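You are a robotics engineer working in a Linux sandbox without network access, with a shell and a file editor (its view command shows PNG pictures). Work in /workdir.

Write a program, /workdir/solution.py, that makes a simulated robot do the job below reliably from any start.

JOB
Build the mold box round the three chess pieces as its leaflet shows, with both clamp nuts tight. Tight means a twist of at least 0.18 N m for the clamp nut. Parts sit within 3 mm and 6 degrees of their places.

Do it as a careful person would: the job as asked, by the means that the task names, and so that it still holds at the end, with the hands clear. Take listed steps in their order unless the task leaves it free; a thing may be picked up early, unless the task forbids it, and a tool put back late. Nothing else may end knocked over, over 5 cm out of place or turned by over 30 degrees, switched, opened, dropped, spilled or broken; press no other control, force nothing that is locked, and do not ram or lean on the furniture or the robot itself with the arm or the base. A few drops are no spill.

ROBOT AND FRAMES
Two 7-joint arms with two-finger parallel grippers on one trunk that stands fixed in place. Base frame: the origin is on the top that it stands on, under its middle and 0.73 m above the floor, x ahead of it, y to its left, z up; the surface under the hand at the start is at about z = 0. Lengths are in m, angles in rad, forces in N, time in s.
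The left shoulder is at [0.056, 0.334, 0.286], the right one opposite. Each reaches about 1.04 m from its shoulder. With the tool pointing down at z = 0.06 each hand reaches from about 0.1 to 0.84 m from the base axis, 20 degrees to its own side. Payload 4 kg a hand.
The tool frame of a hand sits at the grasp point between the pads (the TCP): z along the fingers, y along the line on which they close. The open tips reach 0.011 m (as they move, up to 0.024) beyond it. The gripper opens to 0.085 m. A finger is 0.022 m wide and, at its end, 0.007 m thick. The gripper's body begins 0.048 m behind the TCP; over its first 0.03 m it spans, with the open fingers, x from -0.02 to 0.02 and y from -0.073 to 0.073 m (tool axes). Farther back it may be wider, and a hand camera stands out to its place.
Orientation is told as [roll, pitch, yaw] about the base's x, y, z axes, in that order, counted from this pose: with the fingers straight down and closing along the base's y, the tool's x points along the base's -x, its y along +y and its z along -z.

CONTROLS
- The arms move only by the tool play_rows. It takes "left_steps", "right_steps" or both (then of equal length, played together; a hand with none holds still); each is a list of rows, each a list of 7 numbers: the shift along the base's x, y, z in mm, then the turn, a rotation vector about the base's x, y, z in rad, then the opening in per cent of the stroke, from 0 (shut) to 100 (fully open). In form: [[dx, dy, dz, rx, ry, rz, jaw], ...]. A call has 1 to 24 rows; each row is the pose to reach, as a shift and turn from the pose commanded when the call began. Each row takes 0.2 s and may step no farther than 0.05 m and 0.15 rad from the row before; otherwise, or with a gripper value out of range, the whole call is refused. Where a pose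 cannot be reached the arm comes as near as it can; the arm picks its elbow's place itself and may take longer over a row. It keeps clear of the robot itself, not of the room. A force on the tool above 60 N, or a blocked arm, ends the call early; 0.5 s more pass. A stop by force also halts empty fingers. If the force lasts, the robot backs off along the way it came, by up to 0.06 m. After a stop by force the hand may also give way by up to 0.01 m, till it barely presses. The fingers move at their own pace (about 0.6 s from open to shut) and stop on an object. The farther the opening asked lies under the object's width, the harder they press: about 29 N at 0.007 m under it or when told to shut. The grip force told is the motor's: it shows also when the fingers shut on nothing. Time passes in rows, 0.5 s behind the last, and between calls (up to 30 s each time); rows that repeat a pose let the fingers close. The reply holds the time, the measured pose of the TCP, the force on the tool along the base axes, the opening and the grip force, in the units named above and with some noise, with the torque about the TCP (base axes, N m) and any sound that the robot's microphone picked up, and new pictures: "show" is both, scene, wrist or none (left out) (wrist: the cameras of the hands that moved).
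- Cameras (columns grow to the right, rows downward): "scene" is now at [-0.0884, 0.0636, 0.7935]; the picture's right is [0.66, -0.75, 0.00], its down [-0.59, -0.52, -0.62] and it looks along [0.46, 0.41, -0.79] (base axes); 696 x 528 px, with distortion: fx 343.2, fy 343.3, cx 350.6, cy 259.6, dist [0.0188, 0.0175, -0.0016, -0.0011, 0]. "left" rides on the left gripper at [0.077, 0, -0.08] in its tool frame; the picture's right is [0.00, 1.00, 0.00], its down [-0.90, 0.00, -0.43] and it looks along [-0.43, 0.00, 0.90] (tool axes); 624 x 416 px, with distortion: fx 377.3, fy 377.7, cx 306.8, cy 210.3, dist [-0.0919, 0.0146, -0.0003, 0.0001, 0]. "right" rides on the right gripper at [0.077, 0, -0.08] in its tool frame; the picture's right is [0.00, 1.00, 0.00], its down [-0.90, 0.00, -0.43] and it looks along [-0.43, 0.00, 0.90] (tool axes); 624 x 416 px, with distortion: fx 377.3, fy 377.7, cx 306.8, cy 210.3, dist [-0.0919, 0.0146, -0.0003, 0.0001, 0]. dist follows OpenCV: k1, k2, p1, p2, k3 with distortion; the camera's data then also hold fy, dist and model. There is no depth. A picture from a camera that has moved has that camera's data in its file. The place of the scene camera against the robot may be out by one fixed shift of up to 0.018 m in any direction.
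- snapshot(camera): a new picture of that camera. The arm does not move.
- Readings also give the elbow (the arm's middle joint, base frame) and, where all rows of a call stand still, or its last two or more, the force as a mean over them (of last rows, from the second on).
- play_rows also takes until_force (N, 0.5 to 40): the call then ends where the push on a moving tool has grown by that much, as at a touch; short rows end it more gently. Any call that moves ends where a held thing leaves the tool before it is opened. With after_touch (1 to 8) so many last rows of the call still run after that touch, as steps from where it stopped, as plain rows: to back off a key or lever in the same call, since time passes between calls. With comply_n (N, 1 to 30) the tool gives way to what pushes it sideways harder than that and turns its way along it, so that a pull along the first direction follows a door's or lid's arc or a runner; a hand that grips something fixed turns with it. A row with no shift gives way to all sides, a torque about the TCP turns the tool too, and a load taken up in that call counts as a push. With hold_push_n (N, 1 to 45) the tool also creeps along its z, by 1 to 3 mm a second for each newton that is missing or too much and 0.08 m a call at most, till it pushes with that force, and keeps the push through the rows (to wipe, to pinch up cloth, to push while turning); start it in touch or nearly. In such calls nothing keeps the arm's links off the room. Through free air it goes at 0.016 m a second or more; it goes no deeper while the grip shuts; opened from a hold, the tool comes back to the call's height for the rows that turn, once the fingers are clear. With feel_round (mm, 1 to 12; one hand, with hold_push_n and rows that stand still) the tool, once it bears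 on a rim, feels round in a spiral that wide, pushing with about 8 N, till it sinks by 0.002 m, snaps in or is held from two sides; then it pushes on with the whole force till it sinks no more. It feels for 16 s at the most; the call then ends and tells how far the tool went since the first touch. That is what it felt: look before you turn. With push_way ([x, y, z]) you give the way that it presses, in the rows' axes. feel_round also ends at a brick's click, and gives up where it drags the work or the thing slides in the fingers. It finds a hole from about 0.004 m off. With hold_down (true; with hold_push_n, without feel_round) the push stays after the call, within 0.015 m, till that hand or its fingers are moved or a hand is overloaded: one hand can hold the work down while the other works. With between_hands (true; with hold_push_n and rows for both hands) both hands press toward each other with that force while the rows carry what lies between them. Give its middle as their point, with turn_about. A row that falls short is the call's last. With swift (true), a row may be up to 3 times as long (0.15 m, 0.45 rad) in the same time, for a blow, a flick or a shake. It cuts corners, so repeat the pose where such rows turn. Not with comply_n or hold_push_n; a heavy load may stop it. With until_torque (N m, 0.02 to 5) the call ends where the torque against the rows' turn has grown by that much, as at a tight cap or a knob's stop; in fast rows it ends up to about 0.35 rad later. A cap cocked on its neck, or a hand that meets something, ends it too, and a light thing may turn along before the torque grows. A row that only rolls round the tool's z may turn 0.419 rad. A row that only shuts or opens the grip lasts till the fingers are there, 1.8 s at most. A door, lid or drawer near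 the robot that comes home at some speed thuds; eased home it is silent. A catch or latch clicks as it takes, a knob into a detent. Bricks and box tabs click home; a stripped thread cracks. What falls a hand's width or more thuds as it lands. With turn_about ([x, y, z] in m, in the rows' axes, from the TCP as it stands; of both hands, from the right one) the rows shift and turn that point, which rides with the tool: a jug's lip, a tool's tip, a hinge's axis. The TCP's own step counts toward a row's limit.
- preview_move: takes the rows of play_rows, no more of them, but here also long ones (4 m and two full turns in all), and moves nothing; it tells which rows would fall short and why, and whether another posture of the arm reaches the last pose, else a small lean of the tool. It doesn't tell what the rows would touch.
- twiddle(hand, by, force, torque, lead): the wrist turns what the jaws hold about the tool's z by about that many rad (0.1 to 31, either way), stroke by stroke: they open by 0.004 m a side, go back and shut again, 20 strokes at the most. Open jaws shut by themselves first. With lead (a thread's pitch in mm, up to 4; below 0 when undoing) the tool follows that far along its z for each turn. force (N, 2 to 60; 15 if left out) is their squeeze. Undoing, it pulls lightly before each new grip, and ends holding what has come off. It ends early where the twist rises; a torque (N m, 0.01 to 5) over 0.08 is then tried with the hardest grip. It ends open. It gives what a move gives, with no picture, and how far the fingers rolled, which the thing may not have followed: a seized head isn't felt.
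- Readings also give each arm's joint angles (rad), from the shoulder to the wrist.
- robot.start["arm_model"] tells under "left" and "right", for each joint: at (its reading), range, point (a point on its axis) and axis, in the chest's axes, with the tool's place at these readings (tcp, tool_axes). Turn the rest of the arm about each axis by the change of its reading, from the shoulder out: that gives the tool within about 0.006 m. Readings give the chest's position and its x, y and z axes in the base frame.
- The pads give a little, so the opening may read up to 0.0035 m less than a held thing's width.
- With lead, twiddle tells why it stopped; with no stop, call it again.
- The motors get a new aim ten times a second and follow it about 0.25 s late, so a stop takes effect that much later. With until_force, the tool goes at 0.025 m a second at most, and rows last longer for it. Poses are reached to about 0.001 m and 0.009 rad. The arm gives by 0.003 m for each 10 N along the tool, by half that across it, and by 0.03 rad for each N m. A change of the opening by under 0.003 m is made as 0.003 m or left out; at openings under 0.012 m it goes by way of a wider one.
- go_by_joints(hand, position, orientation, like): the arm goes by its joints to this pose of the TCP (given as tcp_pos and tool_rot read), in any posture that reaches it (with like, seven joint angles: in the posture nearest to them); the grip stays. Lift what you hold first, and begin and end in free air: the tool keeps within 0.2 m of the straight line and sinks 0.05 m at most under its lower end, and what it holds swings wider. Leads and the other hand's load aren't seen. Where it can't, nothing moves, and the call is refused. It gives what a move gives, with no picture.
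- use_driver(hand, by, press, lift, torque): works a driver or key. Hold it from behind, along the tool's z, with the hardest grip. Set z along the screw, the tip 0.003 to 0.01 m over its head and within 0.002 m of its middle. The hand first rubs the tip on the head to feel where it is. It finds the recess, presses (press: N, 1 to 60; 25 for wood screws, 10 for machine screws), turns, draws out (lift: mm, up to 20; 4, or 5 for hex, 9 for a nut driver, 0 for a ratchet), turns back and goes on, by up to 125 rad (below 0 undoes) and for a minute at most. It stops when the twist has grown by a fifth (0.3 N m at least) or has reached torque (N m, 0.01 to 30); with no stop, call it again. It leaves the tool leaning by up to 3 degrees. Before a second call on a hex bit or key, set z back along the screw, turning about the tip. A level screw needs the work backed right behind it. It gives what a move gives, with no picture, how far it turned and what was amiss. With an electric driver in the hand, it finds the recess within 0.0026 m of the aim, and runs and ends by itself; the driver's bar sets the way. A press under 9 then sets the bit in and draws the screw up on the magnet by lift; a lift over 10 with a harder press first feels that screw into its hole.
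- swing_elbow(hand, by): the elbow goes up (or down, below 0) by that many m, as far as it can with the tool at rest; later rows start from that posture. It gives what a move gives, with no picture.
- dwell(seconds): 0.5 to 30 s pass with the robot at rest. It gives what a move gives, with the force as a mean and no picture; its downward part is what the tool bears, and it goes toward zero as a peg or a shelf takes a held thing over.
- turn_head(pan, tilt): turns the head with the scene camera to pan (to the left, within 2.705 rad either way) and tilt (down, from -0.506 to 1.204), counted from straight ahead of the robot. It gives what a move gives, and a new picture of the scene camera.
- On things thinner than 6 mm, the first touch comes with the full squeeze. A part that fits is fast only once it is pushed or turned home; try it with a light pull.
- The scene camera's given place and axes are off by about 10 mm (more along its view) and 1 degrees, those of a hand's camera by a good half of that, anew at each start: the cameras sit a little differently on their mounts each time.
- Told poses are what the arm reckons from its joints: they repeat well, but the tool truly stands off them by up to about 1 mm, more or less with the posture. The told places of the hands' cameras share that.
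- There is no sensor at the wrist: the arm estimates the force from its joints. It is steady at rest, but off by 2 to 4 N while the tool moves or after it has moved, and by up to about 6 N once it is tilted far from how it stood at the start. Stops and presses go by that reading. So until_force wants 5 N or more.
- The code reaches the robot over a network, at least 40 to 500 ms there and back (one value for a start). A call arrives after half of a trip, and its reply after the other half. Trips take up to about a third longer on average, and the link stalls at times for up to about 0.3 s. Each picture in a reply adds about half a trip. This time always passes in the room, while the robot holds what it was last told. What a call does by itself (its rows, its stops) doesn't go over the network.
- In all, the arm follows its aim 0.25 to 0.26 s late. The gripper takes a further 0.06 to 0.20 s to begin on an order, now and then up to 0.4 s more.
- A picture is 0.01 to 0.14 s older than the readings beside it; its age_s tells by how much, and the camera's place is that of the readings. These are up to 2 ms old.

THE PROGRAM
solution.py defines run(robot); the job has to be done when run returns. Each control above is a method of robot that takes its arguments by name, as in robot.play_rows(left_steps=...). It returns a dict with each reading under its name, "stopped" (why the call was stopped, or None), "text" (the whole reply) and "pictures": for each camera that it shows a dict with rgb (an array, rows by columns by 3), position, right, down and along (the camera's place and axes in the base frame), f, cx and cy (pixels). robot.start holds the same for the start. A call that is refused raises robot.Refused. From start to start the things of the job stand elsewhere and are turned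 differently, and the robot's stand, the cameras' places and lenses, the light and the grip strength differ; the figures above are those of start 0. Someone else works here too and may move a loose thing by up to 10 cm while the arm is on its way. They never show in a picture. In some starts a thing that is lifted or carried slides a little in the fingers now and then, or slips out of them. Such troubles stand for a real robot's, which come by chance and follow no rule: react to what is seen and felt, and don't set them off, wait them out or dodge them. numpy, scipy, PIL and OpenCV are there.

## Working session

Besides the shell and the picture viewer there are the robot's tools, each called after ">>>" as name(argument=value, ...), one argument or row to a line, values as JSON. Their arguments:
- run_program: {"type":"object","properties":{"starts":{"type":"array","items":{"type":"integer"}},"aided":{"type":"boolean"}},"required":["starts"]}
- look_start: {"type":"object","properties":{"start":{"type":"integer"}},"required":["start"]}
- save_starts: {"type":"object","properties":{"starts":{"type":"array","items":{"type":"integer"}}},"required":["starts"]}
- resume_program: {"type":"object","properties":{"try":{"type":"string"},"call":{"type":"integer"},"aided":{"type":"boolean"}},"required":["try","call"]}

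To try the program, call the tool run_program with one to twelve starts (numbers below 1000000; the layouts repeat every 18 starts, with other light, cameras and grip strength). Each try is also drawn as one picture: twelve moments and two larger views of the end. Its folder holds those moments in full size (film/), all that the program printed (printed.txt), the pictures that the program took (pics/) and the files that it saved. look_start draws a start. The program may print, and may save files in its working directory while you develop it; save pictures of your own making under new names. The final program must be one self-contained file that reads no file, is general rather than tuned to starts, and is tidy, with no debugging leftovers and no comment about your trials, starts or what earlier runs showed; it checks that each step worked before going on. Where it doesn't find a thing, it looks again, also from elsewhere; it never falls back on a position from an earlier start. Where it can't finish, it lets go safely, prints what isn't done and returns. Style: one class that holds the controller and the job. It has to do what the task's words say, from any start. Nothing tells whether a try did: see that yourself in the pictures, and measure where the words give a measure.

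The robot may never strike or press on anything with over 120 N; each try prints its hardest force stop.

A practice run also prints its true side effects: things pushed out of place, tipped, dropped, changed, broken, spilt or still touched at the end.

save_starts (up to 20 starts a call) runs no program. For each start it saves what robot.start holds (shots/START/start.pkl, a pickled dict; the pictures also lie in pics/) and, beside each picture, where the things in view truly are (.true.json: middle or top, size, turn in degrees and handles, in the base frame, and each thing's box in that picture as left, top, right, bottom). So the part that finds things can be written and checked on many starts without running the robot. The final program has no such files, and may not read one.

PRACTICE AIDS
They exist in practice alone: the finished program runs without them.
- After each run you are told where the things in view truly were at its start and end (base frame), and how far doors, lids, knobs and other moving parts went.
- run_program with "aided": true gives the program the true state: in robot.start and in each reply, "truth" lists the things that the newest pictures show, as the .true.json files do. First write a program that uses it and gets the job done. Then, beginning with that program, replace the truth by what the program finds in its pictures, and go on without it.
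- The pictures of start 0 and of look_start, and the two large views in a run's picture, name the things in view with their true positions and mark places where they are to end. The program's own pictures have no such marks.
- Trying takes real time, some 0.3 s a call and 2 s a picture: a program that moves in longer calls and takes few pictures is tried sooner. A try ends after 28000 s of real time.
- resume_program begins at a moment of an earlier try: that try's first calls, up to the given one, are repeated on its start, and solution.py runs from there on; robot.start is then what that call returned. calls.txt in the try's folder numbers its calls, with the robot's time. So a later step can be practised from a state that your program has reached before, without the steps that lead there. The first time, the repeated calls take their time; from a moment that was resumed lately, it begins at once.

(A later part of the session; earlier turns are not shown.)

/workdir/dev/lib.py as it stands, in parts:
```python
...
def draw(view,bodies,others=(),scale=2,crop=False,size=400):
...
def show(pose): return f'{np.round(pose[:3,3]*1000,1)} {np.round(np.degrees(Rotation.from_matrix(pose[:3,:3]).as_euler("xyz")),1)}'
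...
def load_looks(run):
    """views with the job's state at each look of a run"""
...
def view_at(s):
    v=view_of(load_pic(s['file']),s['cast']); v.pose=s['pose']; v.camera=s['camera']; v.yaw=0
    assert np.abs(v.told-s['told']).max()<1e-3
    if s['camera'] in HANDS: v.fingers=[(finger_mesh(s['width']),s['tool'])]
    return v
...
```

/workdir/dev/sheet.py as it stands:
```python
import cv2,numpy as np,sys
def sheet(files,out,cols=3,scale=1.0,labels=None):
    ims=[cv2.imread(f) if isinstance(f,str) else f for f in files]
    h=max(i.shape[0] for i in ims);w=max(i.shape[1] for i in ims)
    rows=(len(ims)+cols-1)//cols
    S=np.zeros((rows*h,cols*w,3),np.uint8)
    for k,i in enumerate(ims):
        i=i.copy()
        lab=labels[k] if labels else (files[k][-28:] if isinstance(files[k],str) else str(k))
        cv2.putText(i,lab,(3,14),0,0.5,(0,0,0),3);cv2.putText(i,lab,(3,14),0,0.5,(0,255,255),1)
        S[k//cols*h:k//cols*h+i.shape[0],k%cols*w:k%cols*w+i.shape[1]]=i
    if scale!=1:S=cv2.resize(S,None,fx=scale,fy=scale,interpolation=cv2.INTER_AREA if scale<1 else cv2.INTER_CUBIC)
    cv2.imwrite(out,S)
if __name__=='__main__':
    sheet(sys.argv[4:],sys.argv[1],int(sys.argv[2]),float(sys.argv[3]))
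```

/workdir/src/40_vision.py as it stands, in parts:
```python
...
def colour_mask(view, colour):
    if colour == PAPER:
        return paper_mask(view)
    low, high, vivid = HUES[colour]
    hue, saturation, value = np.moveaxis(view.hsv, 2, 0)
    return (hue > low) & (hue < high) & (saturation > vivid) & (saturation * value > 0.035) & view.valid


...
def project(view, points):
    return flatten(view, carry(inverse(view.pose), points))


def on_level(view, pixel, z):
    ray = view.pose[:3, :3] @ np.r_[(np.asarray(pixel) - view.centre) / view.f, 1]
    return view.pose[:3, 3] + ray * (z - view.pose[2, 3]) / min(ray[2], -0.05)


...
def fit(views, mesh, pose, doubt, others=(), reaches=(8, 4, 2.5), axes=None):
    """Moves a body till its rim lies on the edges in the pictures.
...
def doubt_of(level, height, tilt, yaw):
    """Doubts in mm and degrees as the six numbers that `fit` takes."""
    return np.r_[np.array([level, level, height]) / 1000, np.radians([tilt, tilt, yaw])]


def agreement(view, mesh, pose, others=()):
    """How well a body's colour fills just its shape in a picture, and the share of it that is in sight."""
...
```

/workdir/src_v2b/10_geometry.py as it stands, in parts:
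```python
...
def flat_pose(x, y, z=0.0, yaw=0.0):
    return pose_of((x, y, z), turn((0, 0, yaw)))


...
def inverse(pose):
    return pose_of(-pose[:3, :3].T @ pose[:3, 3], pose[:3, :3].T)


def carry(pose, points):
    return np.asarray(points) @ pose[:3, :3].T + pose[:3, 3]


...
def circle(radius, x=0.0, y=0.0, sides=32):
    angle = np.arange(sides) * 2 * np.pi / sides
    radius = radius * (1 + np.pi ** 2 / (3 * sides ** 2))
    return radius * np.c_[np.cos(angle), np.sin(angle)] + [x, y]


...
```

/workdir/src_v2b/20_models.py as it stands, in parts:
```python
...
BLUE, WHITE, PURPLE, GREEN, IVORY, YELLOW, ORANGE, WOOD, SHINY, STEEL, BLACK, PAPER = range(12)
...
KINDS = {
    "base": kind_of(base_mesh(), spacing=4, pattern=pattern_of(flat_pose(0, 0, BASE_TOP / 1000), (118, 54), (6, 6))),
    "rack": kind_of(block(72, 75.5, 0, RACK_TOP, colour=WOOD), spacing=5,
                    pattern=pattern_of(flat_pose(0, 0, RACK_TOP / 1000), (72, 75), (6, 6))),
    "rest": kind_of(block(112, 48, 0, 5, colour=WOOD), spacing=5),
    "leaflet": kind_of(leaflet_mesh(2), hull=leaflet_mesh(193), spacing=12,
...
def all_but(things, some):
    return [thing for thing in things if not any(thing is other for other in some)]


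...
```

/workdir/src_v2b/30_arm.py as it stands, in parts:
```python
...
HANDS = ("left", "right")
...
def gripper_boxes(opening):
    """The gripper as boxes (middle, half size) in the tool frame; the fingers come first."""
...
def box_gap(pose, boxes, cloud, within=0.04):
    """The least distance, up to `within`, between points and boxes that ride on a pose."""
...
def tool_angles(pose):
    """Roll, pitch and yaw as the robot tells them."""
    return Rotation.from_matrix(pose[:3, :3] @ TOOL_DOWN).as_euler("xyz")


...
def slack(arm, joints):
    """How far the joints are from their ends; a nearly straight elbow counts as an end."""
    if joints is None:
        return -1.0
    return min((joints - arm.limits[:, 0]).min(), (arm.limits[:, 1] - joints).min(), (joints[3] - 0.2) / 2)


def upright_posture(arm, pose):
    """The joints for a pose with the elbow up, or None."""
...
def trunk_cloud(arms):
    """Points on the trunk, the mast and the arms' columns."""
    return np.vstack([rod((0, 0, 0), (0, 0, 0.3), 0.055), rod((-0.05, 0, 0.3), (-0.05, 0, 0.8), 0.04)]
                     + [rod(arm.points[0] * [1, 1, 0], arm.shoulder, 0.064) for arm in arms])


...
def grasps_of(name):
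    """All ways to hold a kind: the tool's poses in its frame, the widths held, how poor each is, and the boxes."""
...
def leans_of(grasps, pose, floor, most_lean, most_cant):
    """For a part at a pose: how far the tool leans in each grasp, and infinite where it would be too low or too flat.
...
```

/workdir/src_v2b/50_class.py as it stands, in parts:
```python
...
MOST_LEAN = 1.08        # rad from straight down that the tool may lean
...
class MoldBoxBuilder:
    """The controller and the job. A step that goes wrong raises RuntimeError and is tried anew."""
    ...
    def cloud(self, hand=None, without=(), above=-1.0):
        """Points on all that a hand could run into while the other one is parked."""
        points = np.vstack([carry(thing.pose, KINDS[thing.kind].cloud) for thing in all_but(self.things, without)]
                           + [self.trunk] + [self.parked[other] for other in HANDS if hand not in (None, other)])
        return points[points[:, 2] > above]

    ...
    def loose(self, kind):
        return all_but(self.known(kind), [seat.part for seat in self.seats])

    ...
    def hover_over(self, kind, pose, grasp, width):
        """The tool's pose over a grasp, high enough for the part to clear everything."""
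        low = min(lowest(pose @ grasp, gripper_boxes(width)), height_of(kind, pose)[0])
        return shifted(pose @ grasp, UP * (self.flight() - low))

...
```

View /workdir/v/a.jpg

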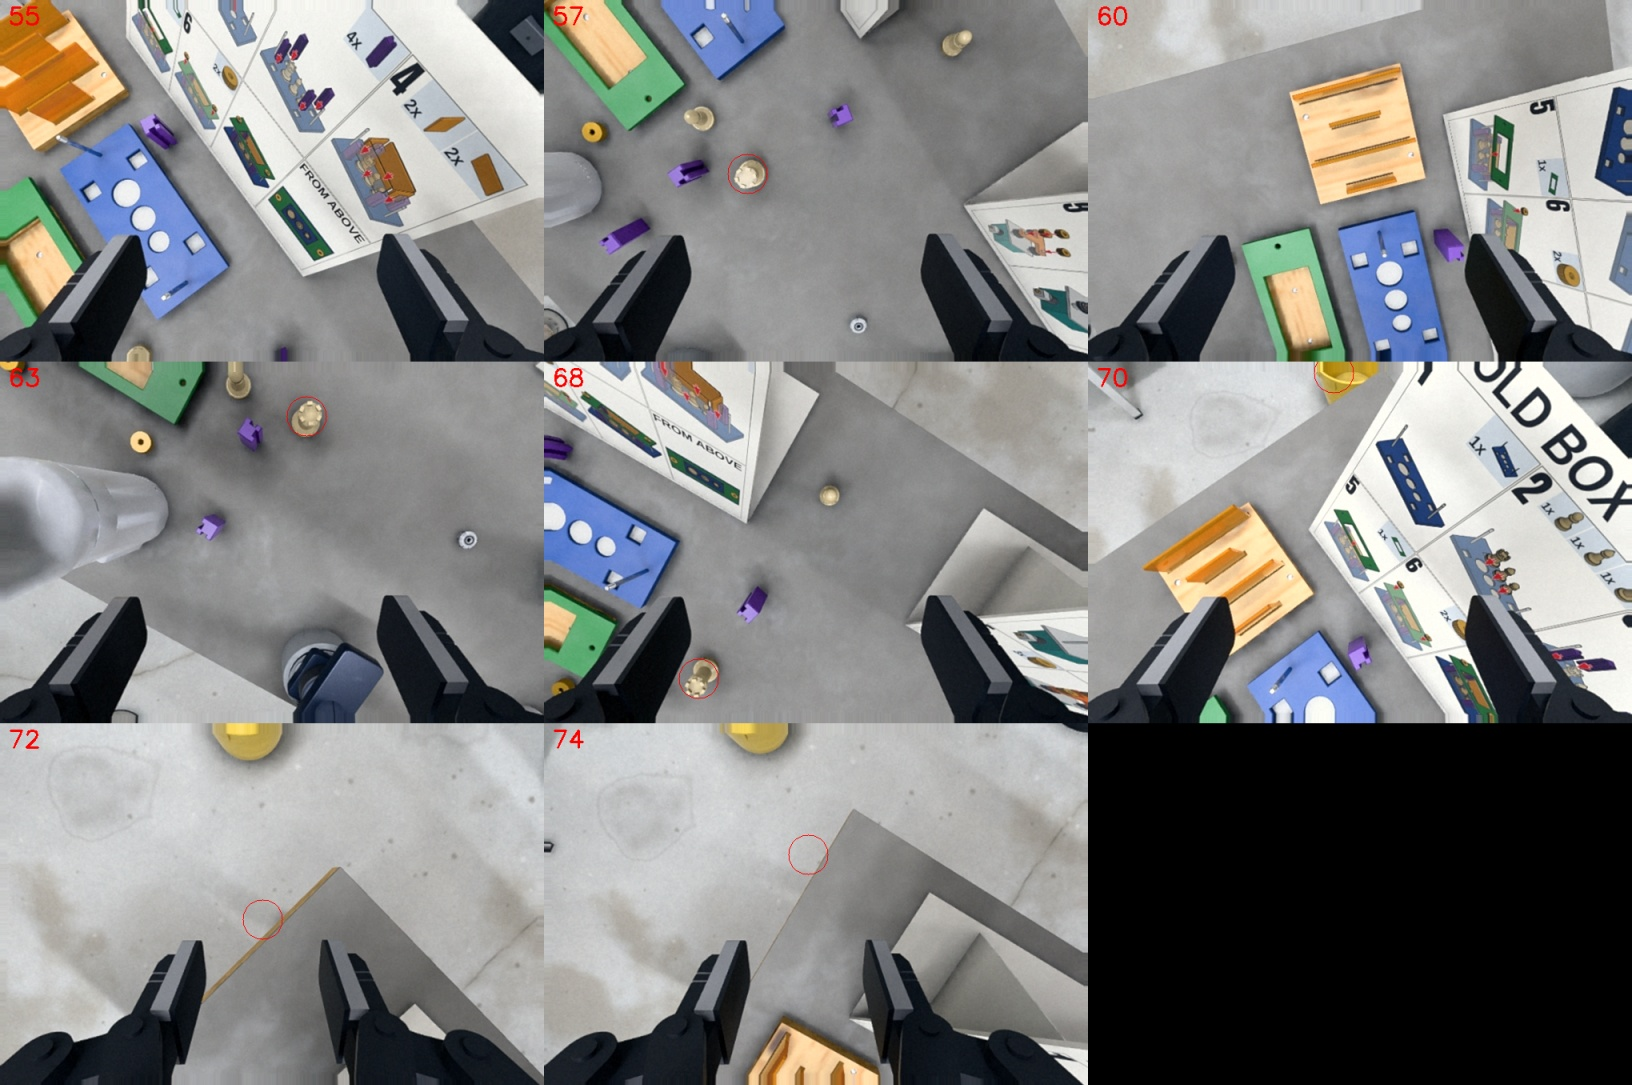

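```bash
cd /workdir && cat > dev/t32.py <<'E'
exec(open('/workdir/dev/lib.py').read())
L=load_looks('017_start19'); ims=[]
for s in L:
    if s['n'] in (57,63,68):
        v=view_at(s); pixel=project(v,np.array([[0.275,0.191,0.02]]))[0]
        for name in ('rook','bishop'):
            kind=KINDS[name]; spot=on_level(v,pixel,kind.cloud[:,2].mean())
            r=fit([v],kind.mesh,flat_pose(*spot[:2],0,0),doubt_of(8,0.2,0.05,0.01),[],(10,5,2.5))
            print(s['n'],name,show(r.pose),round(r.support,2),round(r.miss,2),agreement(v,kind.mesh,r.pose,[]))
            ims.append(draw(v,[(kind.mesh,r.pose)],crop=True,size=260))
        m=colour_mask(v,IVORY); c=pixel.astype(int); ims.append(cv2.resize(np.dstack([m[c[1]-40:c[1]+40,c[0]-40:c[0]+40]*255]*3).astype('u1'),(260,260)))
        print(v.hsv[c[1]-6:c[1]+7:4,c[0]-20:c[0]+21:4,1].round(2))
cv2.imwrite('v/a.jpg',np.vstack([np.hstack(ims[i:i+3]) for i in (0,3,6)]))
E
python3 dev/t32.py
```

```text
57 rook [274. 191.   0.] [-0.  0. -0.] 0.88 0.42 (np.float64(0.9046283309957924), np.float64(1.0))
57 bishop [272.4 192.3   0. ] [ 0. -0. -0.] 0.58 1.03 (np.float64(0.688622754491018), np.float64(1.0))
[[0.01 0.08 0.2  0.17 0.17 0.2  0.24 0.32 0.3  0.25 0.08]
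 [0.01 0.14 0.16 0.15 0.16 0.17 0.18 0.28 0.3  0.26 0.13]
 [0.03 0.14 0.14 0.14 0.15 0.15 0.17 0.24 0.28 0.25 0.12]
 [0.09 0.16 0.15 0.15 0.15 0.14 0.15 0.19 0.27 0.21 0.05]]
63 rook [275.5 191.2   0. ] [-0. -0.  0.] 0.93 0.28 (np.float64(0.9006802721088435), np.float64(1.0))
63 bishop [274.5 191.8   0. ] [-0.  0.  0.] 0.49 1.07 (np.float64(0.6923857868020304), np.float64(1.0))
[[0.01 0.21 0.29 0.27 0.28 0.27 0.27 0.27 0.27 0.26 0.07]
 [0.06 0.27 0.29 0.26 0.27 0.27 0.26 0.27 0.26 0.23 0.06]
 [0.12 0.28 0.28 0.31 0.27 0.27 0.27 0.27 0.28 0.21 0.02]
 [0.1  0.28 0.28 0.33 0.29 0.27 0.26 0.27 0.28 0.2  0.01]]
68 rook [273.7 190.4   0. ] [ 0.  0. -0.] 0.89 0.37 (np.float64(0.9073170731707317), np.float64(1.0))
68 bishop [273.9 190.4   0. ] [ 0. -0.  0.] 0.56 0.99 (np.float64(0.6454431960049938), np.float64(1.0))
[[0.01 0.   0.09 0.25 0.3  0.36 0.37 0.39 0.21 0.2  0.23]
 [0.01 0.   0.06 0.25 0.33 0.36 0.36 0.38 0.28 0.27 0.2 ]
 [0.01 0.04 0.22 0.3  0.34 0.35 0.36 0.35 0.27 0.24 0.09]
 [0.02 0.18 0.24 0.26 0.24 0.28 0.36 0.29 0.23 0.13 0.01]]
```

View /workdir/v/a.jpg

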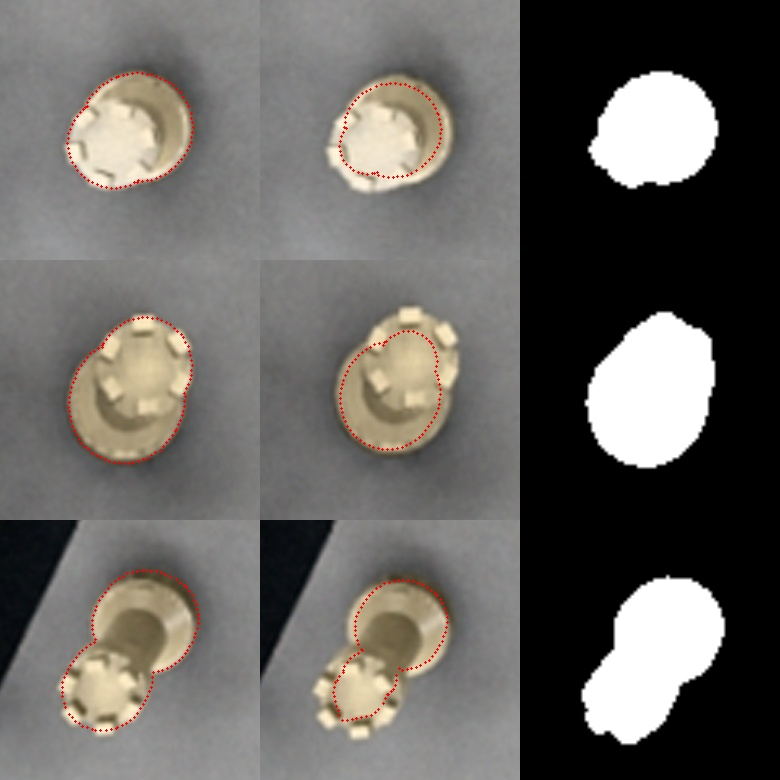

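```bash
cd /workdir && grep -nE "TROUBLE|SWING|NONE|SETTLE|stopped|found no way" runs/017_start31/printed.txt | cut -c1-200 | head -14; n=$(grep -n "TROUBLE" runs/017_start31/printed.txt | head -1 | cut -d: -f1); sed -n "$((n-16)),$((n+8))p" runs/017_start31/printed.txt | cut -c1-190; echo ======; n=$(grep -n "SWING" runs/017_start27/printed.txt | head -1 | cut -d: -f1); sed -n "$((n-5)),$((n+10))p" runs/017_start27/printed.txt | cut -c1-190
```

```text
17:[ 32 t98 c9 w97] SWING refused right (np.float64(1.0172296158182657), 0.4)
18:[ 33 t98 c9 w98] SWING refused right (np.float64(1.1247304438932384), 0.4)
19:[ 34 t98 c9 w98] SWING refused right (np.float64(1.0172296158182657), 0.4)
21:[ 35 t98 c9 w99] SWING refused right (np.float64(1.0172296158182657), 0.4)
22:[ 36 t98 c9 w99] SWING refused right (np.float64(1.1243055989286623), 0.4)
23:[ 37 t98 c9 w99] SWING refused right (np.float64(1.0172296158182657), 0.4)
25:[ 38 t98 c9 w100] SWING refused right (np.float64(1.0172296158182657), 0.4)
26:[ 39 t98 c9 w100] SWING refused right (np.float64(1.1243055989286623), 0.4)
27:[ 40 t98 c9 w101] SWING refused right (np.float64(1.0172296158182657), 0.4)
29:the right hand found no way
101:[108 t280 c38 w292]    stopped play_rows stopped in row 4 (right hand): the force on the tool changed by as much as was asked; the commanded pose now lies on the row's line, as far along as the to
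187:the right hand found no way
191:the right hand found no way
192:[219 t533 c58 w554] SETTLE post [ 45.5 242.4  69. ] [-179.8    0.1 -177. ]  err [ 0.6 -0.9 -0.5] yaw -89 tilt 0
[205 t505 c55 w530] travel right [0.049 0.203 0.155] [ 0.   -0.29  2.11] J [ 1.21  0.58 -0.43  1.71  0.12  0.65 -2.66]
[208 t518 c56 w540] unwind right [ 1.78  0.2  -0.06  1.27  0.01  1.67  0.  ]
[209 t523 c56 w543] travel right [0.004 0.214 0.155] [ 0.   -0.29  0.54] J [ 1.66  0.66 -0.28  1.5   0.55  0.99  1.51]
[211 t526 c57 w547] unwind right [ 1.5   0.27 -0.44  1.34  0.16  1.56  1.75]
[212 t527 c57 w548] unwind right [ 1.5   0.27 -0.44  1.33  0.16  1.56  1.75]
[213 t528 c57 w549] unwind right [ 1.5   0.27 -0.44  1.33  0.16  1.56  1.75]
the right hand found no way
[215 t530 c57 w550] unwind right [ 1.52  0.27 -0.44  1.34  0.17  1.54  1.73]
[217 t532 c57 w551] unwind right [ 1.52  0.27 -0.44  1.34  0.17  1.54  1.73]
[219 t533 c57 w552] unwind right [ 1.52  0.27 -0.44  1.34  0.17  1.54  1.73]
the right hand found no way
[219 t533 c58 w554] SETTLE post [ 45.5 242.4  69. ] [-179.8    0.1 -177. ]  err [ 0.6 -0.9 -0.5] yaw -89 tilt 0
[219 t533 c58 w554] examined ['post'] [0.032 0.231 0.02 ]
[219 t533 c58 w554] sought post
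[219 t533 c81 w586] plan NONE
[219 t533 c81 w586]   forget post [0.046 0.242 0.   ]
[219 t533 c81 w586] TROUBLE RuntimeError('there is no way to take the post')
there is no way to take the post
[220 t561 c81 w604] travel right [0.32  0.303 0.201] [ 0.    0.31 -1.42] J [ 1.1   0.8   0.01  1.03 -0.22  1.07  0.71]
[221 t561 c81 w605]   track base True [314.4 352.7   0. ] [  0.    0.  -82.3] err [ 0.4 -0.3 -0.5] yaw 1 tilt 0
[221 t561 c81 w605] inspected
[222 t564 c81 w608] travel right [0.154 0.162 0.266] [ 0.    0.6  -0.64] J [ 0.73  0.47 -0.44  1.62 -0.48  1.02  1.63]
[225 t572 c82 w615] travel right [-0.044  0.196  0.162] [-0.   -0.6   0.54] J [ 1.54  0.94 -1.04  1.56  1.32  1.56  0.81]
[227 t575 c82 w620] unwind right [ 1.44  1.06 -1.74  1.5   1.31  2.02  0.74]
[228 t576 c83 w622] unwind right [ 1.44  1.06 -1.73  1.5   1.3   2.02  0.74]
======
[131 t318 c35 w309]   track base True [357.7  34.8   0. ] [  0.    0.  -83.7] err [-0.3 -0.2 -0.5] yaw 0 tilt 0
[131 t318 c35 w309] inspected
[134 t328 c35 w315] travel left [ 0.223 -0.15   0.266] [0.   0.6  0.94] J [ 0.53  0.44 -0.53  1.69 -0.45  0.9   1.48]
[136 t334 c35 w319] travel left [ 0.133 -0.185  0.155] [ 0.   -0.29 -2.99] J [ 1.46  0.68  0.34  1.46 -0.55  1.17 -1.08]
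[139 t338 c36 w322] travel left [ 0.108 -0.158  0.155] [ 0.   -0.29 -1.81] J [ 1.76  0.46  0.5   1.91 -0.61  0.63 -2.19]
[142 t342 c36 w326] SWING refused left (np.float64(-2.0230753367534664), 0.4)
[144 t350 c36 w331] SWING refused left (np.float64(-2.0230753367534664), 0.4)
[144 t350 c36 w331] unwind left [1.4  0.2  0.01 1.27 0.   1.68 0.01]
[145 t350 c36 w332] SWING refused left (np.float64(-2.0230753367534664), 0.4)
[147 t351 c36 w332] SWING refused left (np.float64(-2.0230753367534664), 0.4)
[147 t351 c36 w332] unwind left [1.4  0.2  0.01 1.27 0.   1.68 0.01]
[148 t351 c37 w333] SWING refused left (np.float64(-2.0230753367534664), 0.4)
[150 t352 c37 w334] SWING refused left (np.float64(-2.0230753367534664), 0.4)
[150 t352 c37 w334] unwind left [1.4  0.2  0.01 1.27 0.   1.68 0.01]
the left hand found no way
[151 t355 c37 w335] travel left [ 0.13  -0.15   0.137] [-0.    0.3   0.94] J [ 1.06  0.52 -0.28  1.86 -0.19  0.6   1.06]
```

```bash
cd /workdir && sed -n 8,20p runs/017_start31/printed.txt | cut -c1-170; echo ...; sed -n 160,181p runs/017_start31/printed.txt | cut -c1-170; echo; sed -n 116,131p runs/017_start27/printed.txt | cut -c1-170;  python3 - <<'E'
exec(open('dev/lib.py').read())
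for st in (31,27):
    L=load_looks(f'017_start{st}'); s=[s for s in L if len(s['things'])>14][0]
    print(st,[(t['kind'],(t['pose'][:2,3]*1000).round().astype(int).tolist()) for t in s['things'] if 'wall' not in t['kind']])
E
```

```text
[ 15 t51 c6 w55] travel left [0.29  0.285 0.191] [ 0.    0.3  -2.21] J [ 0.09 -0.02 -0.49  2.37  0.42  0.82 -1.81]
[ 16 t51 c7 w57] find_base left [313.8 357.7   1.3] [ -0.2  -0.5 -82.7] 1.0 455 0.17
[ 19 t60 c7 w65] travel left [0.284 0.43  0.201] [0.   0.3  2.11] J [ 0.93 -0.16  1.65  2.29 -0.18  0.9   1.86]
[ 20 t60 c7 w66] find_base left [317.  359.4   1.1] [ -0.2   0.7 -82.7] 1.0 431 0.17
[ 22 t72 c7 w75] unwind left [-1.58 -0.1   0.02  1.59  0.    1.65  0.01]
[ 25 t84 c8 w84] travel right [0.311 0.262 0.171] [ 0.    0.31 -1.81] J [-1.93 -0.7  -2.94  1.34 -0.29  0.83  0.42]
[ 26 t84 c8 w85] find_base right [316.2 347.1  -1.3] [-0.1 -0.9 97.8] 0.46 385 1.15
[ 29 t94 c8 w93] travel right [0.323 0.326 0.21 ] [-0.   -0.29  1.72] J [-1.96 -0.87 -2.87  0.87 -0.42  1.2  -2.34]
[ 30 t94 c8 w94] find_base right [320.  357.9  -1.5] [  0.7  -0.7 -82.6] 1.0 338 0.16
[ 32 t98 c9 w97] SWING refused right (np.float64(1.0172296158182657), 0.4)
[ 33 t98 c9 w98] SWING refused right (np.float64(1.1247304438932384), 0.4)
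[ 34 t98 c9 w98] SWING refused right (np.float64(1.0172296158182657), 0.4)
[ 34 t98 c9 w98] unwind right [-1.56 -0.26 -2.4   1.25 -0.18  1.7  -2.3 ]
...
[172 t423 c52 w445] unwind right [-1.53 -0.1   0.05  1.59  0.01  1.65 -0.02]
[173 t426 c52 w447] travel left [0.088 0.447 0.183] [ 0.   -0.52 -1.29] J [-1.52  0.17  0.13  2.31 -0.13  1.18 -0.11]
[174 t426 c52 w447]   forget post [0.045 0.242 0.   ]
[174 t426 c52 w447] measure post True [ 92.8 433.1   0.1] [ -0.1   0.  -73.5] err [ 0.8 -0.9 -0.4] yaw 1 tilt 0
[174 t426 c53 w448] approached post [0.093 0.433] 2.83 left lean 30/30 w20 -> base [0.341 0.424 0.008] tilt 0
[177 t432 c53 w453]   shows post True [ 0.4  0.3 -0.1] err [ 1.3 -0.5 -0.4] yaw 0 tilt 0
[179 t436 c53 w457]   forget post [0.093 0.433 0.   ]
[180 t438 c53 w461] picked post width 0.0199 grip [21.9 -0.6 68.1] [ 179.7  -29.7 -179.7]
[182 t444 c53 w469] travel left [0.356 0.425 0.182] [ 0.   -0.52 -3.01] J [-0.51  0.58 -0.39  1.69  0.21  1.44 -0.08]
[183 t444 c54 w470]   track base True [312.8 352.6   0. ] [  0.    0.  -82.6] err [-1.2 -0.4 -0.5] yaw 0 tilt 0
[183 t444 c54 w470]   grip [22.2  0.1 67.7] [ 179.   -30.8 -180. ] 0.94 152 0.32 w 0.0199 err [-0.8 -0.7 -0.2] yaw 0 tilt 1
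[185 t448 c54 w478]   track base True [312.6 351.7   0. ] [  0.    0.  -82.3] err [-1.4 -1.3 -0.5] yaw 1 tilt 0
[185 t448 c54 w478]   grip [21.8 -0.1 67.8] [ 179.   -30.9 -180. ] 0.91 152 0.31 w 0.0199 err [-1.5 -0.7 -0.5] yaw 0 tilt 1
[187 t451 c54 w483] inserted post base [0.6, -0.6, 6.2]
[188 t452 c54 w485] delivered post base [339.2 423.9   8. ] [   0.     0.  -172.3]
[190 t454 c54 w488]   track base True [312.2 352.2   0. ] [  0.    0.  -82.2] err [-1.8 -0.8 -0.5] yaw 1 tilt 0
[190 t454 c54 w488] filled [('corner post', array([-68.4,  37.4,  43. ]), 0, [0.008, 0.077]), ('corner post', array([ 68.1, -34.7,  43. ]), 0, [0.008, 0.077]), ('corner p
[192 t462 c55 w494] travel left [0.142 0.441 0.281] [-0.    0.3   0.15] J [-1.12 -0.19 -0.39  2.14  0.09  1.43 -2.57]
[196 t476 c55 w506] travel left [0.053 0.463 0.281] [0.   0.3  2.51] J [-1.21 -0.28  0.58  2.19 -0.05  1.41  2.42]
[199 t486 c55 w513] travel left [0.301 0.384 0.281] [ 0.    0.31 -1.42] J [-1.14 -0.12 -1.13  2.04  0.21  1.21 -1.78]
[202 t496 c55 w523] unwind left [-1.66 -0.1  -0.03  1.59 -0.    1.65  0.02]
[205 t505 c55 w530] travel right [0.049 0.203 0.155] [ 0.   -0.29  2.11] J [ 1.21  0.58 -0.43  1.71  0.12  0.65 -2.66]

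[125 t306 c33 w299] measure pawn True [ 143.4 -258.5   -0.1] [-0.  0.  0.] err [-0.6 -0.5  0.1] yaw 151 tilt 0
[125 t306 c35 w301] approached pawn [ 0.143 -0.259] 1.62 left lean 20/20 w18 -> base [ 0.364 -0.003  0.011] tilt 0
[128 t313 c35 w306]   shows pawn False [0. 0. 0.] err [ 44.4 -69.5   0.1] yaw 148 tilt 0
[128 t313 c35 w306]   forget pawn [ 0.143 -0.259 -0.   ]
[128 t313 c35 w306] TROUBLE RuntimeError('the pawn is not where it was')
the pawn is not where it was
[130 t318 c35 w309] travel left [ 0.33  -0.005  0.201] [ 0.    0.3  -2.21] J [ 1.08  0.48 -0.01  1.64  0.3   1.18 -2.16]
[131 t318 c35 w309]   track base True [357.7  34.8   0. ] [  0.    0.  -83.7] err [-0.3 -0.2 -0.5] yaw 0 tilt 0
[131 t318 c35 w309] inspected
[134 t328 c35 w315] travel left [ 0.223 -0.15   0.266] [0.   0.6  0.94] J [ 0.53  0.44 -0.53  1.69 -0.45  0.9   1.48]
[136 t334 c35 w319] travel left [ 0.133 -0.185  0.155] [ 0.   -0.29 -2.99] J [ 1.46  0.68  0.34  1.46 -0.55  1.17 -1.08]
[139 t338 c36 w322] travel left [ 0.108 -0.158  0.155] [ 0.   -0.29 -1.81] J [ 1.76  0.46  0.5   1.91 -0.61  0.63 -2.19]
[142 t342 c36 w326] SWING refused left (np.float64(-2.0230753367534664), 0.4)
[144 t350 c36 w331] SWING refused left (np.float64(-2.0230753367534664), 0.4)
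[144 t350 c36 w331] unwind left [1.4  0.2  0.01 1.27 0.   1.68 0.01]
[145 t350 c36 w332] SWING refused left (np.float64(-2.0230753367534664), 0.4)
31 [('leaflet', [446, 324]), ('leaflet', [436, -276]), ('base', [317, 357]), ('frame', [180, 380]), ('rest', [180, 380]), ('rack', [325, 615]), ('rook', [180, 405]), ('rook', [279, 147]), ('post', [92, 434]), ('nut', [183, 569]), ('post', [344, 160]), ('nut', [174, 705]), ('post', [48, 240])]
27 [('leaflet', [466, 16]), ('leaflet', [451, -628]), ('base', [358, 35]), ('frame', [231, 31]), ('rest', [231, 31]), ('rack', [376, 267]), ('post', [457, 2]), ('post', [280, -185]), ('post', [446, -95]), ('post', [99, -5]), ('nut', [327, 379]), ('pawn', [207, -14])]
```

```bash
cd /workdir && cat >> dev/lib.py <<'E'
def job_of(run,n):
    d=glob.glob(f'/workdir/runs/{run}*')[0]; st=int(d.split('start')[1])
    J=MoldBoxBuilder(SimpleNamespace(start=pickle.load(open(f'/workdir/shots/{st%18}/start.pkl','rb'))))
    vars(J).update(pickle.load(open(f'{d}/state_{n:03d}.pkl','rb'))); return J
E
ls runs/017_start31/state_2[0-3]*; cat > dev/t33.py <<'E'
exec(open('/workdir/dev/lib.py').read())
J=job_of('017_start31',219)
part=J.loose('post')[0]; print(show(part.pose),len(J.loose('post')))
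kind=KINDS['post']; G=grasps_of('post')
for h in HANDS:
    leans=leans_of(G,part.pose,0,MOST_LEAN,0.7); cloud=J.cloud(h,[part]); out=[]
    own=np.vstack([carry(t.pose,KINDS[t.kind].cloud) for t in all_but(J.things,[part])])
    for k in np.flatnonzero(leans<np.inf):
        r=[]
        for pose in (part.pose@G.poses[k],J.hover_over(kind,part.pose,G.poses[k],G.widths[k])):
            j=upright_posture(J.arms[h],pose); b=gripper_boxes(0.038)
            r+=[slack(J.arms[h],j),1000*box_gap(pose,b,J.trunk),1000*box_gap(pose,b,J.parked[[o for o in HANDS if o!=h][0]]),1000*box_gap(pose,b,own)]
        if min(r[0],r[4])>0.0: out.append((min(r[1:4]+r[5:]),np.degrees(tool_angles(part.pose@G.poses[k])).round(),np.round(r,2)))
    print(h,len(out))
    for o in sorted(out,key=lambda o:-o[0])[:8]: print('  ',o[1],o[2])
E
python3 dev/t33.py; grep -E "post" runs/014_start13/printed.txt | grep -E "plan|approach|picked" | head -12 | cut -c1-170
```

```text
runs/017_start31/state_219.pkl
runs/017_start31/state_221.pkl
[ 45.6 242.1   0. ] [ 0.  0. 93.] 1
left 51
   [  0. -60.   3.] [ 0.25  0.01 40.   40.    0.25  0.22 40.   40.  ]
   [ -0. -30.  93.] [ 0.03 -1.83 40.   40.    0.18  9.32 40.   40.  ]
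   [ -0. -50.   3.] [ 0.15 -2.17 40.   40.    0.19 -1.4  40.   40.  ]
   [  0. -60.   3.] [ 0.24 -2.58 40.   40.    0.24 -1.45 40.   40.  ]
   [  0. -60.   3.] [ 0.24 -2.95 40.   40.    0.22 -1.47 40.   40.  ]
   [ -0. -50.   3.] [ 0.15 -2.95 40.   40.    0.17 -2.46 40.   40.  ]
   [  0. -40.   3.] [ 0.02 -3.91 40.   40.    0.13 -4.19 40.   40.  ]
   [ -0. -40.   3.] [ 0.02 -3.21 40.   40.    0.09 -4.56 40.   40.  ]
right 289
   [   0.   60. -177.] [ 0.43  0.01 40.   40.    0.42  0.22 16.52 40.  ]
   [  0. -60.   3.] [ 0.43  0.01 40.   40.    0.42  0.22 29.24 40.  ]
   [   0.   60. -177.] [ 0.42 -0.36 40.   40.    0.44  0.84 18.19 40.  ]
   [ -0. -30.  93.] [ 0.56 -1.83 40.   40.    0.01  9.32  9.85 40.  ]
   [   0.   60. -177.] [ 0.42 -1.98 40.   40.    0.44 -0.75 12.91 40.  ]
   [   0.   50. -177.] [ 0.47 -2.03 40.   40.    0.47 -1.59  7.56 40.  ]
   [ -0. -50.   3.] [ 0.47 -2.17 40.   40.    0.46 -1.4  19.56 40.  ]
   [   0.   50. -177.] [ 0.47 -2.17 36.5  40.    0.46 -1.4   6.21 40.  ]
[ 93 t253 c21 w197] plan post (np.float64(1.05), ('left', np.float64(0.0), 0), array([0.344, 0.161]), array([-0.068,  0.036]))
[102 t277 c22 w213] picked post width 0.0199 grip [-0.1  0.5 69.5] [179.9   0.2 180. ]
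[209 t550 c44 w414] plan post (np.float64(1.45), ('right', np.float64(0.0), 0), array([0.128, 0.131]), array([ 0.068, -0.036]))
[222 t589 c44 w438] picked post width 0.0199 grip [-0.4 -0.6 69.5] [ 179.7    0.1 -179.7]
```

```bash
cd /workdir && python3 - <<'E'
exec(open('dev/lib.py').read())
def small(truths):
    seen={}
    for tr in truths:
        for t in tr:
            if t['name'] in ('corner post','clamp nut','resin rook','resin pawn','resin bishop','mold base','top frame'):
                seen.setdefault((t['name'][-4:],round(t['centre'][0]*1000),round(t['centre'][1]*1000)),1)
    return sorted(seen)
for st in (31,19,27,33):
    L=load_looks(f'017_start{st}')
    print(st,small([s['truth'] for s in L if s['n']<75]))
    print(st%18,small([json.load(open(f)) if isinstance(json.load(open(f)),list) else json.load(open(f)).get('things') for f in glob.glob(f'shots/{st%18}/pics/*.true.json')]))
E
```

```text
31 [(' nut', 174, 707), (' nut', 183, 570), ('base', 317, 357), ('pawn', 227, 62), ('post', 45, 243), ('post', 92, 434), ('post', 127, 131), ('post', 342, 160), ('rame', 180, 380), ('rook', 279, 147), ('shop', 216, 122)]
13 [(' nut', 174, 707), (' nut', 183, 570), ('base', 317, 357), ('pawn', 227, 62), ('post', 45, 243), ('post', 92, 434), ('post', 127, 131), ('post', 342, 160), ('rame', 180, 380), ('rook', 279, 147), ('shop', 216, 122)]
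19 [(' nut', 144, 358), (' nut', 146, 541), ('base', 370, 430), ('pawn', 582, 168), ('post', 101, 225), ('post', 220, 238), ('post', 411, 182), ('post', 454, 501), ('rame', 232, 446), ('rook', 275, 191), ('shop', 268, 287)]
1 [(' nut', 144, 358), ('base', 370, 430), ('pawn', 582, 168), ('post', 101, 225), ('post', 220, 238), ('post', 411, 182), ('post', 454, 501), ('rame', 232, 446), ('rook', 275, 191), ('shop', 268, 287)]
27 [(' nut', 236, 178), (' nut', 326, 378), ('base', 358, 35), ('pawn', 144, -258), ('post', 99, -5), ('post', 278, -186), ('post', 454, -114), ('post', 456, 0), ('rame', 230, 30), ('rook', 460, -304), ('shop', 393, -304)]
9 [(' nut', 236, 178), (' nut', 326, 378), ('base', 358, 35), ('pawn', 144, -258), ('post', 99, -5), ('post', 278, -186), ('post', 454, -114), ('post', 456, 0), ('rame', 230, 30), ('rook', 460, -304), ('shop', 393, -304)]
33 [(' nut', 487, -160), (' nut', 632, 201), ('base', 430, -70), ('pawn', 234, 12), ('post', 137, -25), ('post', 214, 71), ('post', 218, -135), ('post', 531, 175), ('rame', 447, 70), ('rook', 296, 160), ('rook', 469, -70), ('rook', 470, -70), ('shop', 155, -286)]
15 [(' nut', 487, -160), (' nut', 632, 201), ('base', 430, -70), ('pawn', 234, 12), ('post', 137, -25), ('post', 214, 71), ('post', 218, -135), ('post', 531, 175), ('rame', 447, 70), ('rook', 296, 160), ('shop', 155, -286)]
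```

```bash
cd /workdir && cat > dev/t33.py <<'E'
exec(open('/workdir/dev/lib.py').read())
J=job_of('017_start31',219)
part=J.loose('post')[0]; print(J.arms['left'].points[:2], J.arms['right'].points[:2])
kind=KINDS['post']; G=grasps_of('post'); h='right'
leans=leans_of(G,part.pose,0,MOST_LEAN,0.7); b=gripper_boxes(0.038); seen=set()
for k in np.flatnonzero(leans<np.inf):
    pose=part.pose@G.poses[k]; a=np.degrees(tool_angles(pose)).round()
    if abs(abs(a[2])-90)<10 and pose[1,2]>-0.01 and tuple(a) not in seen:
        seen.add(tuple(a)); hov=J.hover_over(kind,part.pose,G.poses[k],G.widths[k])
        gs=[1000*box_gap(pose,(b[0][i:i+1],b[1][i:i+1]),J.trunk) for i in range(len(b[0]))]
        print(a,pose[:3,3].round(3),np.round(gs).astype(int),[round(slack(J.arms[h],upright_posture(J.arms[h],p)),2) for p in (pose,hov)])
print(J.arms[h].limits.T)
print([t for t in json.load(open(glob.glob('shots/13/pics/*scene.true.json')[0])) if 'post' in t['name']] if 0 else '')
E
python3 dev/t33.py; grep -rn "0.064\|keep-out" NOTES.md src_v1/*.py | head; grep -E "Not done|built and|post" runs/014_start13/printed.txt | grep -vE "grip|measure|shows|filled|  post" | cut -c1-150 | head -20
```

```text
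[[0.0602 0.33   0.1575]
 [0.0561 0.3335 0.2858]] [[ 0.06   -0.33    0.1575]
 [ 0.0641 -0.3335  0.2858]]
[ 0.  0. 93.] [0.046 0.242 0.069] [ 13  22  17  27  10  20   5 -20  -8  40  40] [np.float64(-0.06), np.float64(-0.06)]
[  0.   0. -87.] [0.046 0.242 0.069] [ 22  13  27  17  20  10   5 -20  40 -16 -14] [np.float64(0.57), np.float64(0.5)]
[  0.  10. -87.] [0.046 0.24  0.069] [ 22  13  27  17  25  16  15   0  40 -14 -14] [np.float64(0.69), np.float64(0.63)]
[ -0. -10.  93.] [0.046 0.24  0.069] [13 22 17 27 16 25 15  0 -9 40 40] [np.float64(-0.05), np.float64(-0.05)]
[  0.  20. -87.] [0.046 0.238 0.069] [ 20  13  28  17  30  21  24  17  40 -16 -10] [np.float64(0.74), np.float64(0.74)]
[  0. -20.  93.] [0.046 0.238 0.069] [13 20 17 28 21 30 24 17 -1 40 38] [np.float64(-0.01), np.float64(-0.03)]
[  0.  30. -87.] [0.046 0.236 0.068] [ 19  12  28  17  35  26  34  -7  40 -14  16] [np.float64(0.56), np.float64(0.65)]
[ -0. -30.  93.] [0.046 0.236 0.068] [12 19 17 28 26 35 34 -7 14 40 19] [np.float64(0.39), np.float64(0.02)]
[  0.  40. -87.] [0.046 0.234 0.066] [ 18  10  29  18  40  31  40 -30  40   2  40] [np.float64(0.39), np.float64(0.47)]
[ -0. -40.  93.] [0.046 0.234 0.066] [ 10  18  18  29  31  40  40 -30  31  35   4] [np.float64(-0.05), np.float64(0.36)]
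[  0.  50. -87.] [0.046 0.233 0.065] [ 19   9  30  19  40  37  40 -39  40  24  40] [np.float64(0.27), np.float64(0.3)]
[  0. -50.  93.] [0.046 0.233 0.065] [  9  19  19  30  37  40  40 -39  40  32   0] [np.float64(-0.08), np.float64(-0.03)]
[  0.  60. -87.] [0.046 0.231 0.063] [ 20   9  31  20  40  40  40 -41  40  40  40] [np.float64(0.19), np.float64(0.17)]
[  0. -60.  93.] [0.046 0.231 0.063] [  9  20  20  31  40  40  40 -41  40  33  -2] [np.float64(-0.08), np.float64(-0.07)]
[[-3.0543 -2.1991 -3.0543  0.0349 -3.0543 -2.042  -3.0543]
 [ 3.0543  2.1991  3.0543  2.5307  3.0543  2.042   3.0543]]

[ 93 t253 c21 w197] plan post (np.float64(1.05), ('left', np.float64(0.0), 0), array([0.344, 0.161]), array([-0.068,  0.036]))
[103 t278 c22 w214] DROP post [0.343 0.254 0.   ]
[209 t550 c44 w414] plan post (np.float64(1.45), ('right', np.float64(0.0), 0), array([0.128, 0.131]), array([ 0.068, -0.036]))
[223 t593 c44 w443] DROP post [0.286 0.282 0.   ]
```

```bash
cd /workdir && ls runs/017_start31/film | head -20; grep -n "trunk" src_v1/*.py | head; python3 - <<'E'
import cv2,glob
f=sorted(glob.glob('/workdir/runs/017_start31/film/*'))
print([cv2.imread(x).shape for x in f[-3:]])
E
```

```text
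00_0s.png
01_32s.png
02_79s.png
03_104s.png
04_157s.png
05_240s.png
06_335s.png
07_462s.png
08_661s.png
09_777s.png
10_908s.png
11_1014s.png
src_v1/30_arm.py:166:def trunk_cloud(arms):
src_v1/30_arm.py:167:    """Points on the trunk, the mast and the arms' columns."""
src_v1/50_class.py:25:        self.trunk = trunk_cloud(self.arms.values())
src_v1/50_class.py:108:                           + [self.trunk, self.parked[HANDS[hand == "left"]]])
[(400, 640, 3), (400, 640, 3), (400, 640, 3)]
```

>>> look_start(
  start=13,
)

```text
t: 0.0
left_tcp_pos: [0.1707, 0.6622, 0.3471]
left_tool_rot: [0.0, 0.0, 0.0]
left_ft_force: [0.0, 0.0, 0.0]
left_moment: [-0.01, -0.01, 0.0]
left_gripper_width: 0.0851
left_grip_force: 0.1
left_joint angles: [-0.721, 0.093, 0.595, 1.646, -0.052, 1.419, -1.82]
left_elbow: [0.088, 0.3628, 0.704]
right_tcp_pos: [0.3752, 0.0284, 0.2521]
right_tool_rot: [0.0, 0.0, -0.002]
right_ft_force: [-0.1, 0.0, -0.1]
right_moment: [0.0, 0.01, 0.0]
right_gripper_width: 0.0851
right_grip_force: 0.0
right_joint angles: [0.824, 0.445, -0.035, 1.463, 0.016, 1.234, 2.279]
right_elbow: [0.1871, -0.2011, 0.6662]
chest position: [0.0, -0.0, 0.2858]
chest axes: [[1.0, -0.0004, 0.0], [0.0004, 1.0, 0.0], [0.0, 0.0, 1.0]]
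head pan, tilt: [0.848, 0.937]
pictures: runs/025_start13/pics/000_scene.png, runs/025_start13/pics/000_right.png, runs/025_start13/pics/000_left.png
```

```bash
cd /workdir; python3 - <<'E'
exec(open('dev/lib.py').read())
ims=[]
tr=trunk_cloud(job_of('017_start31',219).arms.values())
for run in ('017_start31','017_start27','017_start19'):
    L=load_looks(run)
    sc=[]
    for s in L:
        if s['camera']=='scene': continue
        c=s['pose']; d=np.array([0,0,0.12])-c[:3,3]; cosv=d@c[:3,2]/np.linalg.norm(d)
        if np.linalg.norm(d)<0.5: sc.append((cosv,s))
    for _,s in sorted(sc,key=lambda x:-x[0])[:3:2]:
        v=view_at(s); im=np.clip(v.rgb[...,::-1],0,255).astype('u1').copy()
        for z in (0,0.1,0.2,0.3):
            for cx,cy,r in ((0,0,0.055),(0.06,0.33,0.046),(0.06,-0.33,0.046)):
                P=np.c_[circle(r,cx,cy,40),np.full(40,z)]; P=P[carry(inverse(v.pose),P)[:,2]>0.03]
                for p in project(v,P): cv2.circle(im,tuple(np.clip(p,-999,1999).astype(int)),1,(0,0,255),-1)
        ims.append(im)
cv2.imwrite('v/a.jpg',cv2.resize(np.vstack([np.hstack(ims[i:i+3]) for i in range(0,len(ims),3)]),None,fx=0.8,fy=0.8,interpolation=cv2.INTER_AREA))
E
```

```text
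(no output)
```

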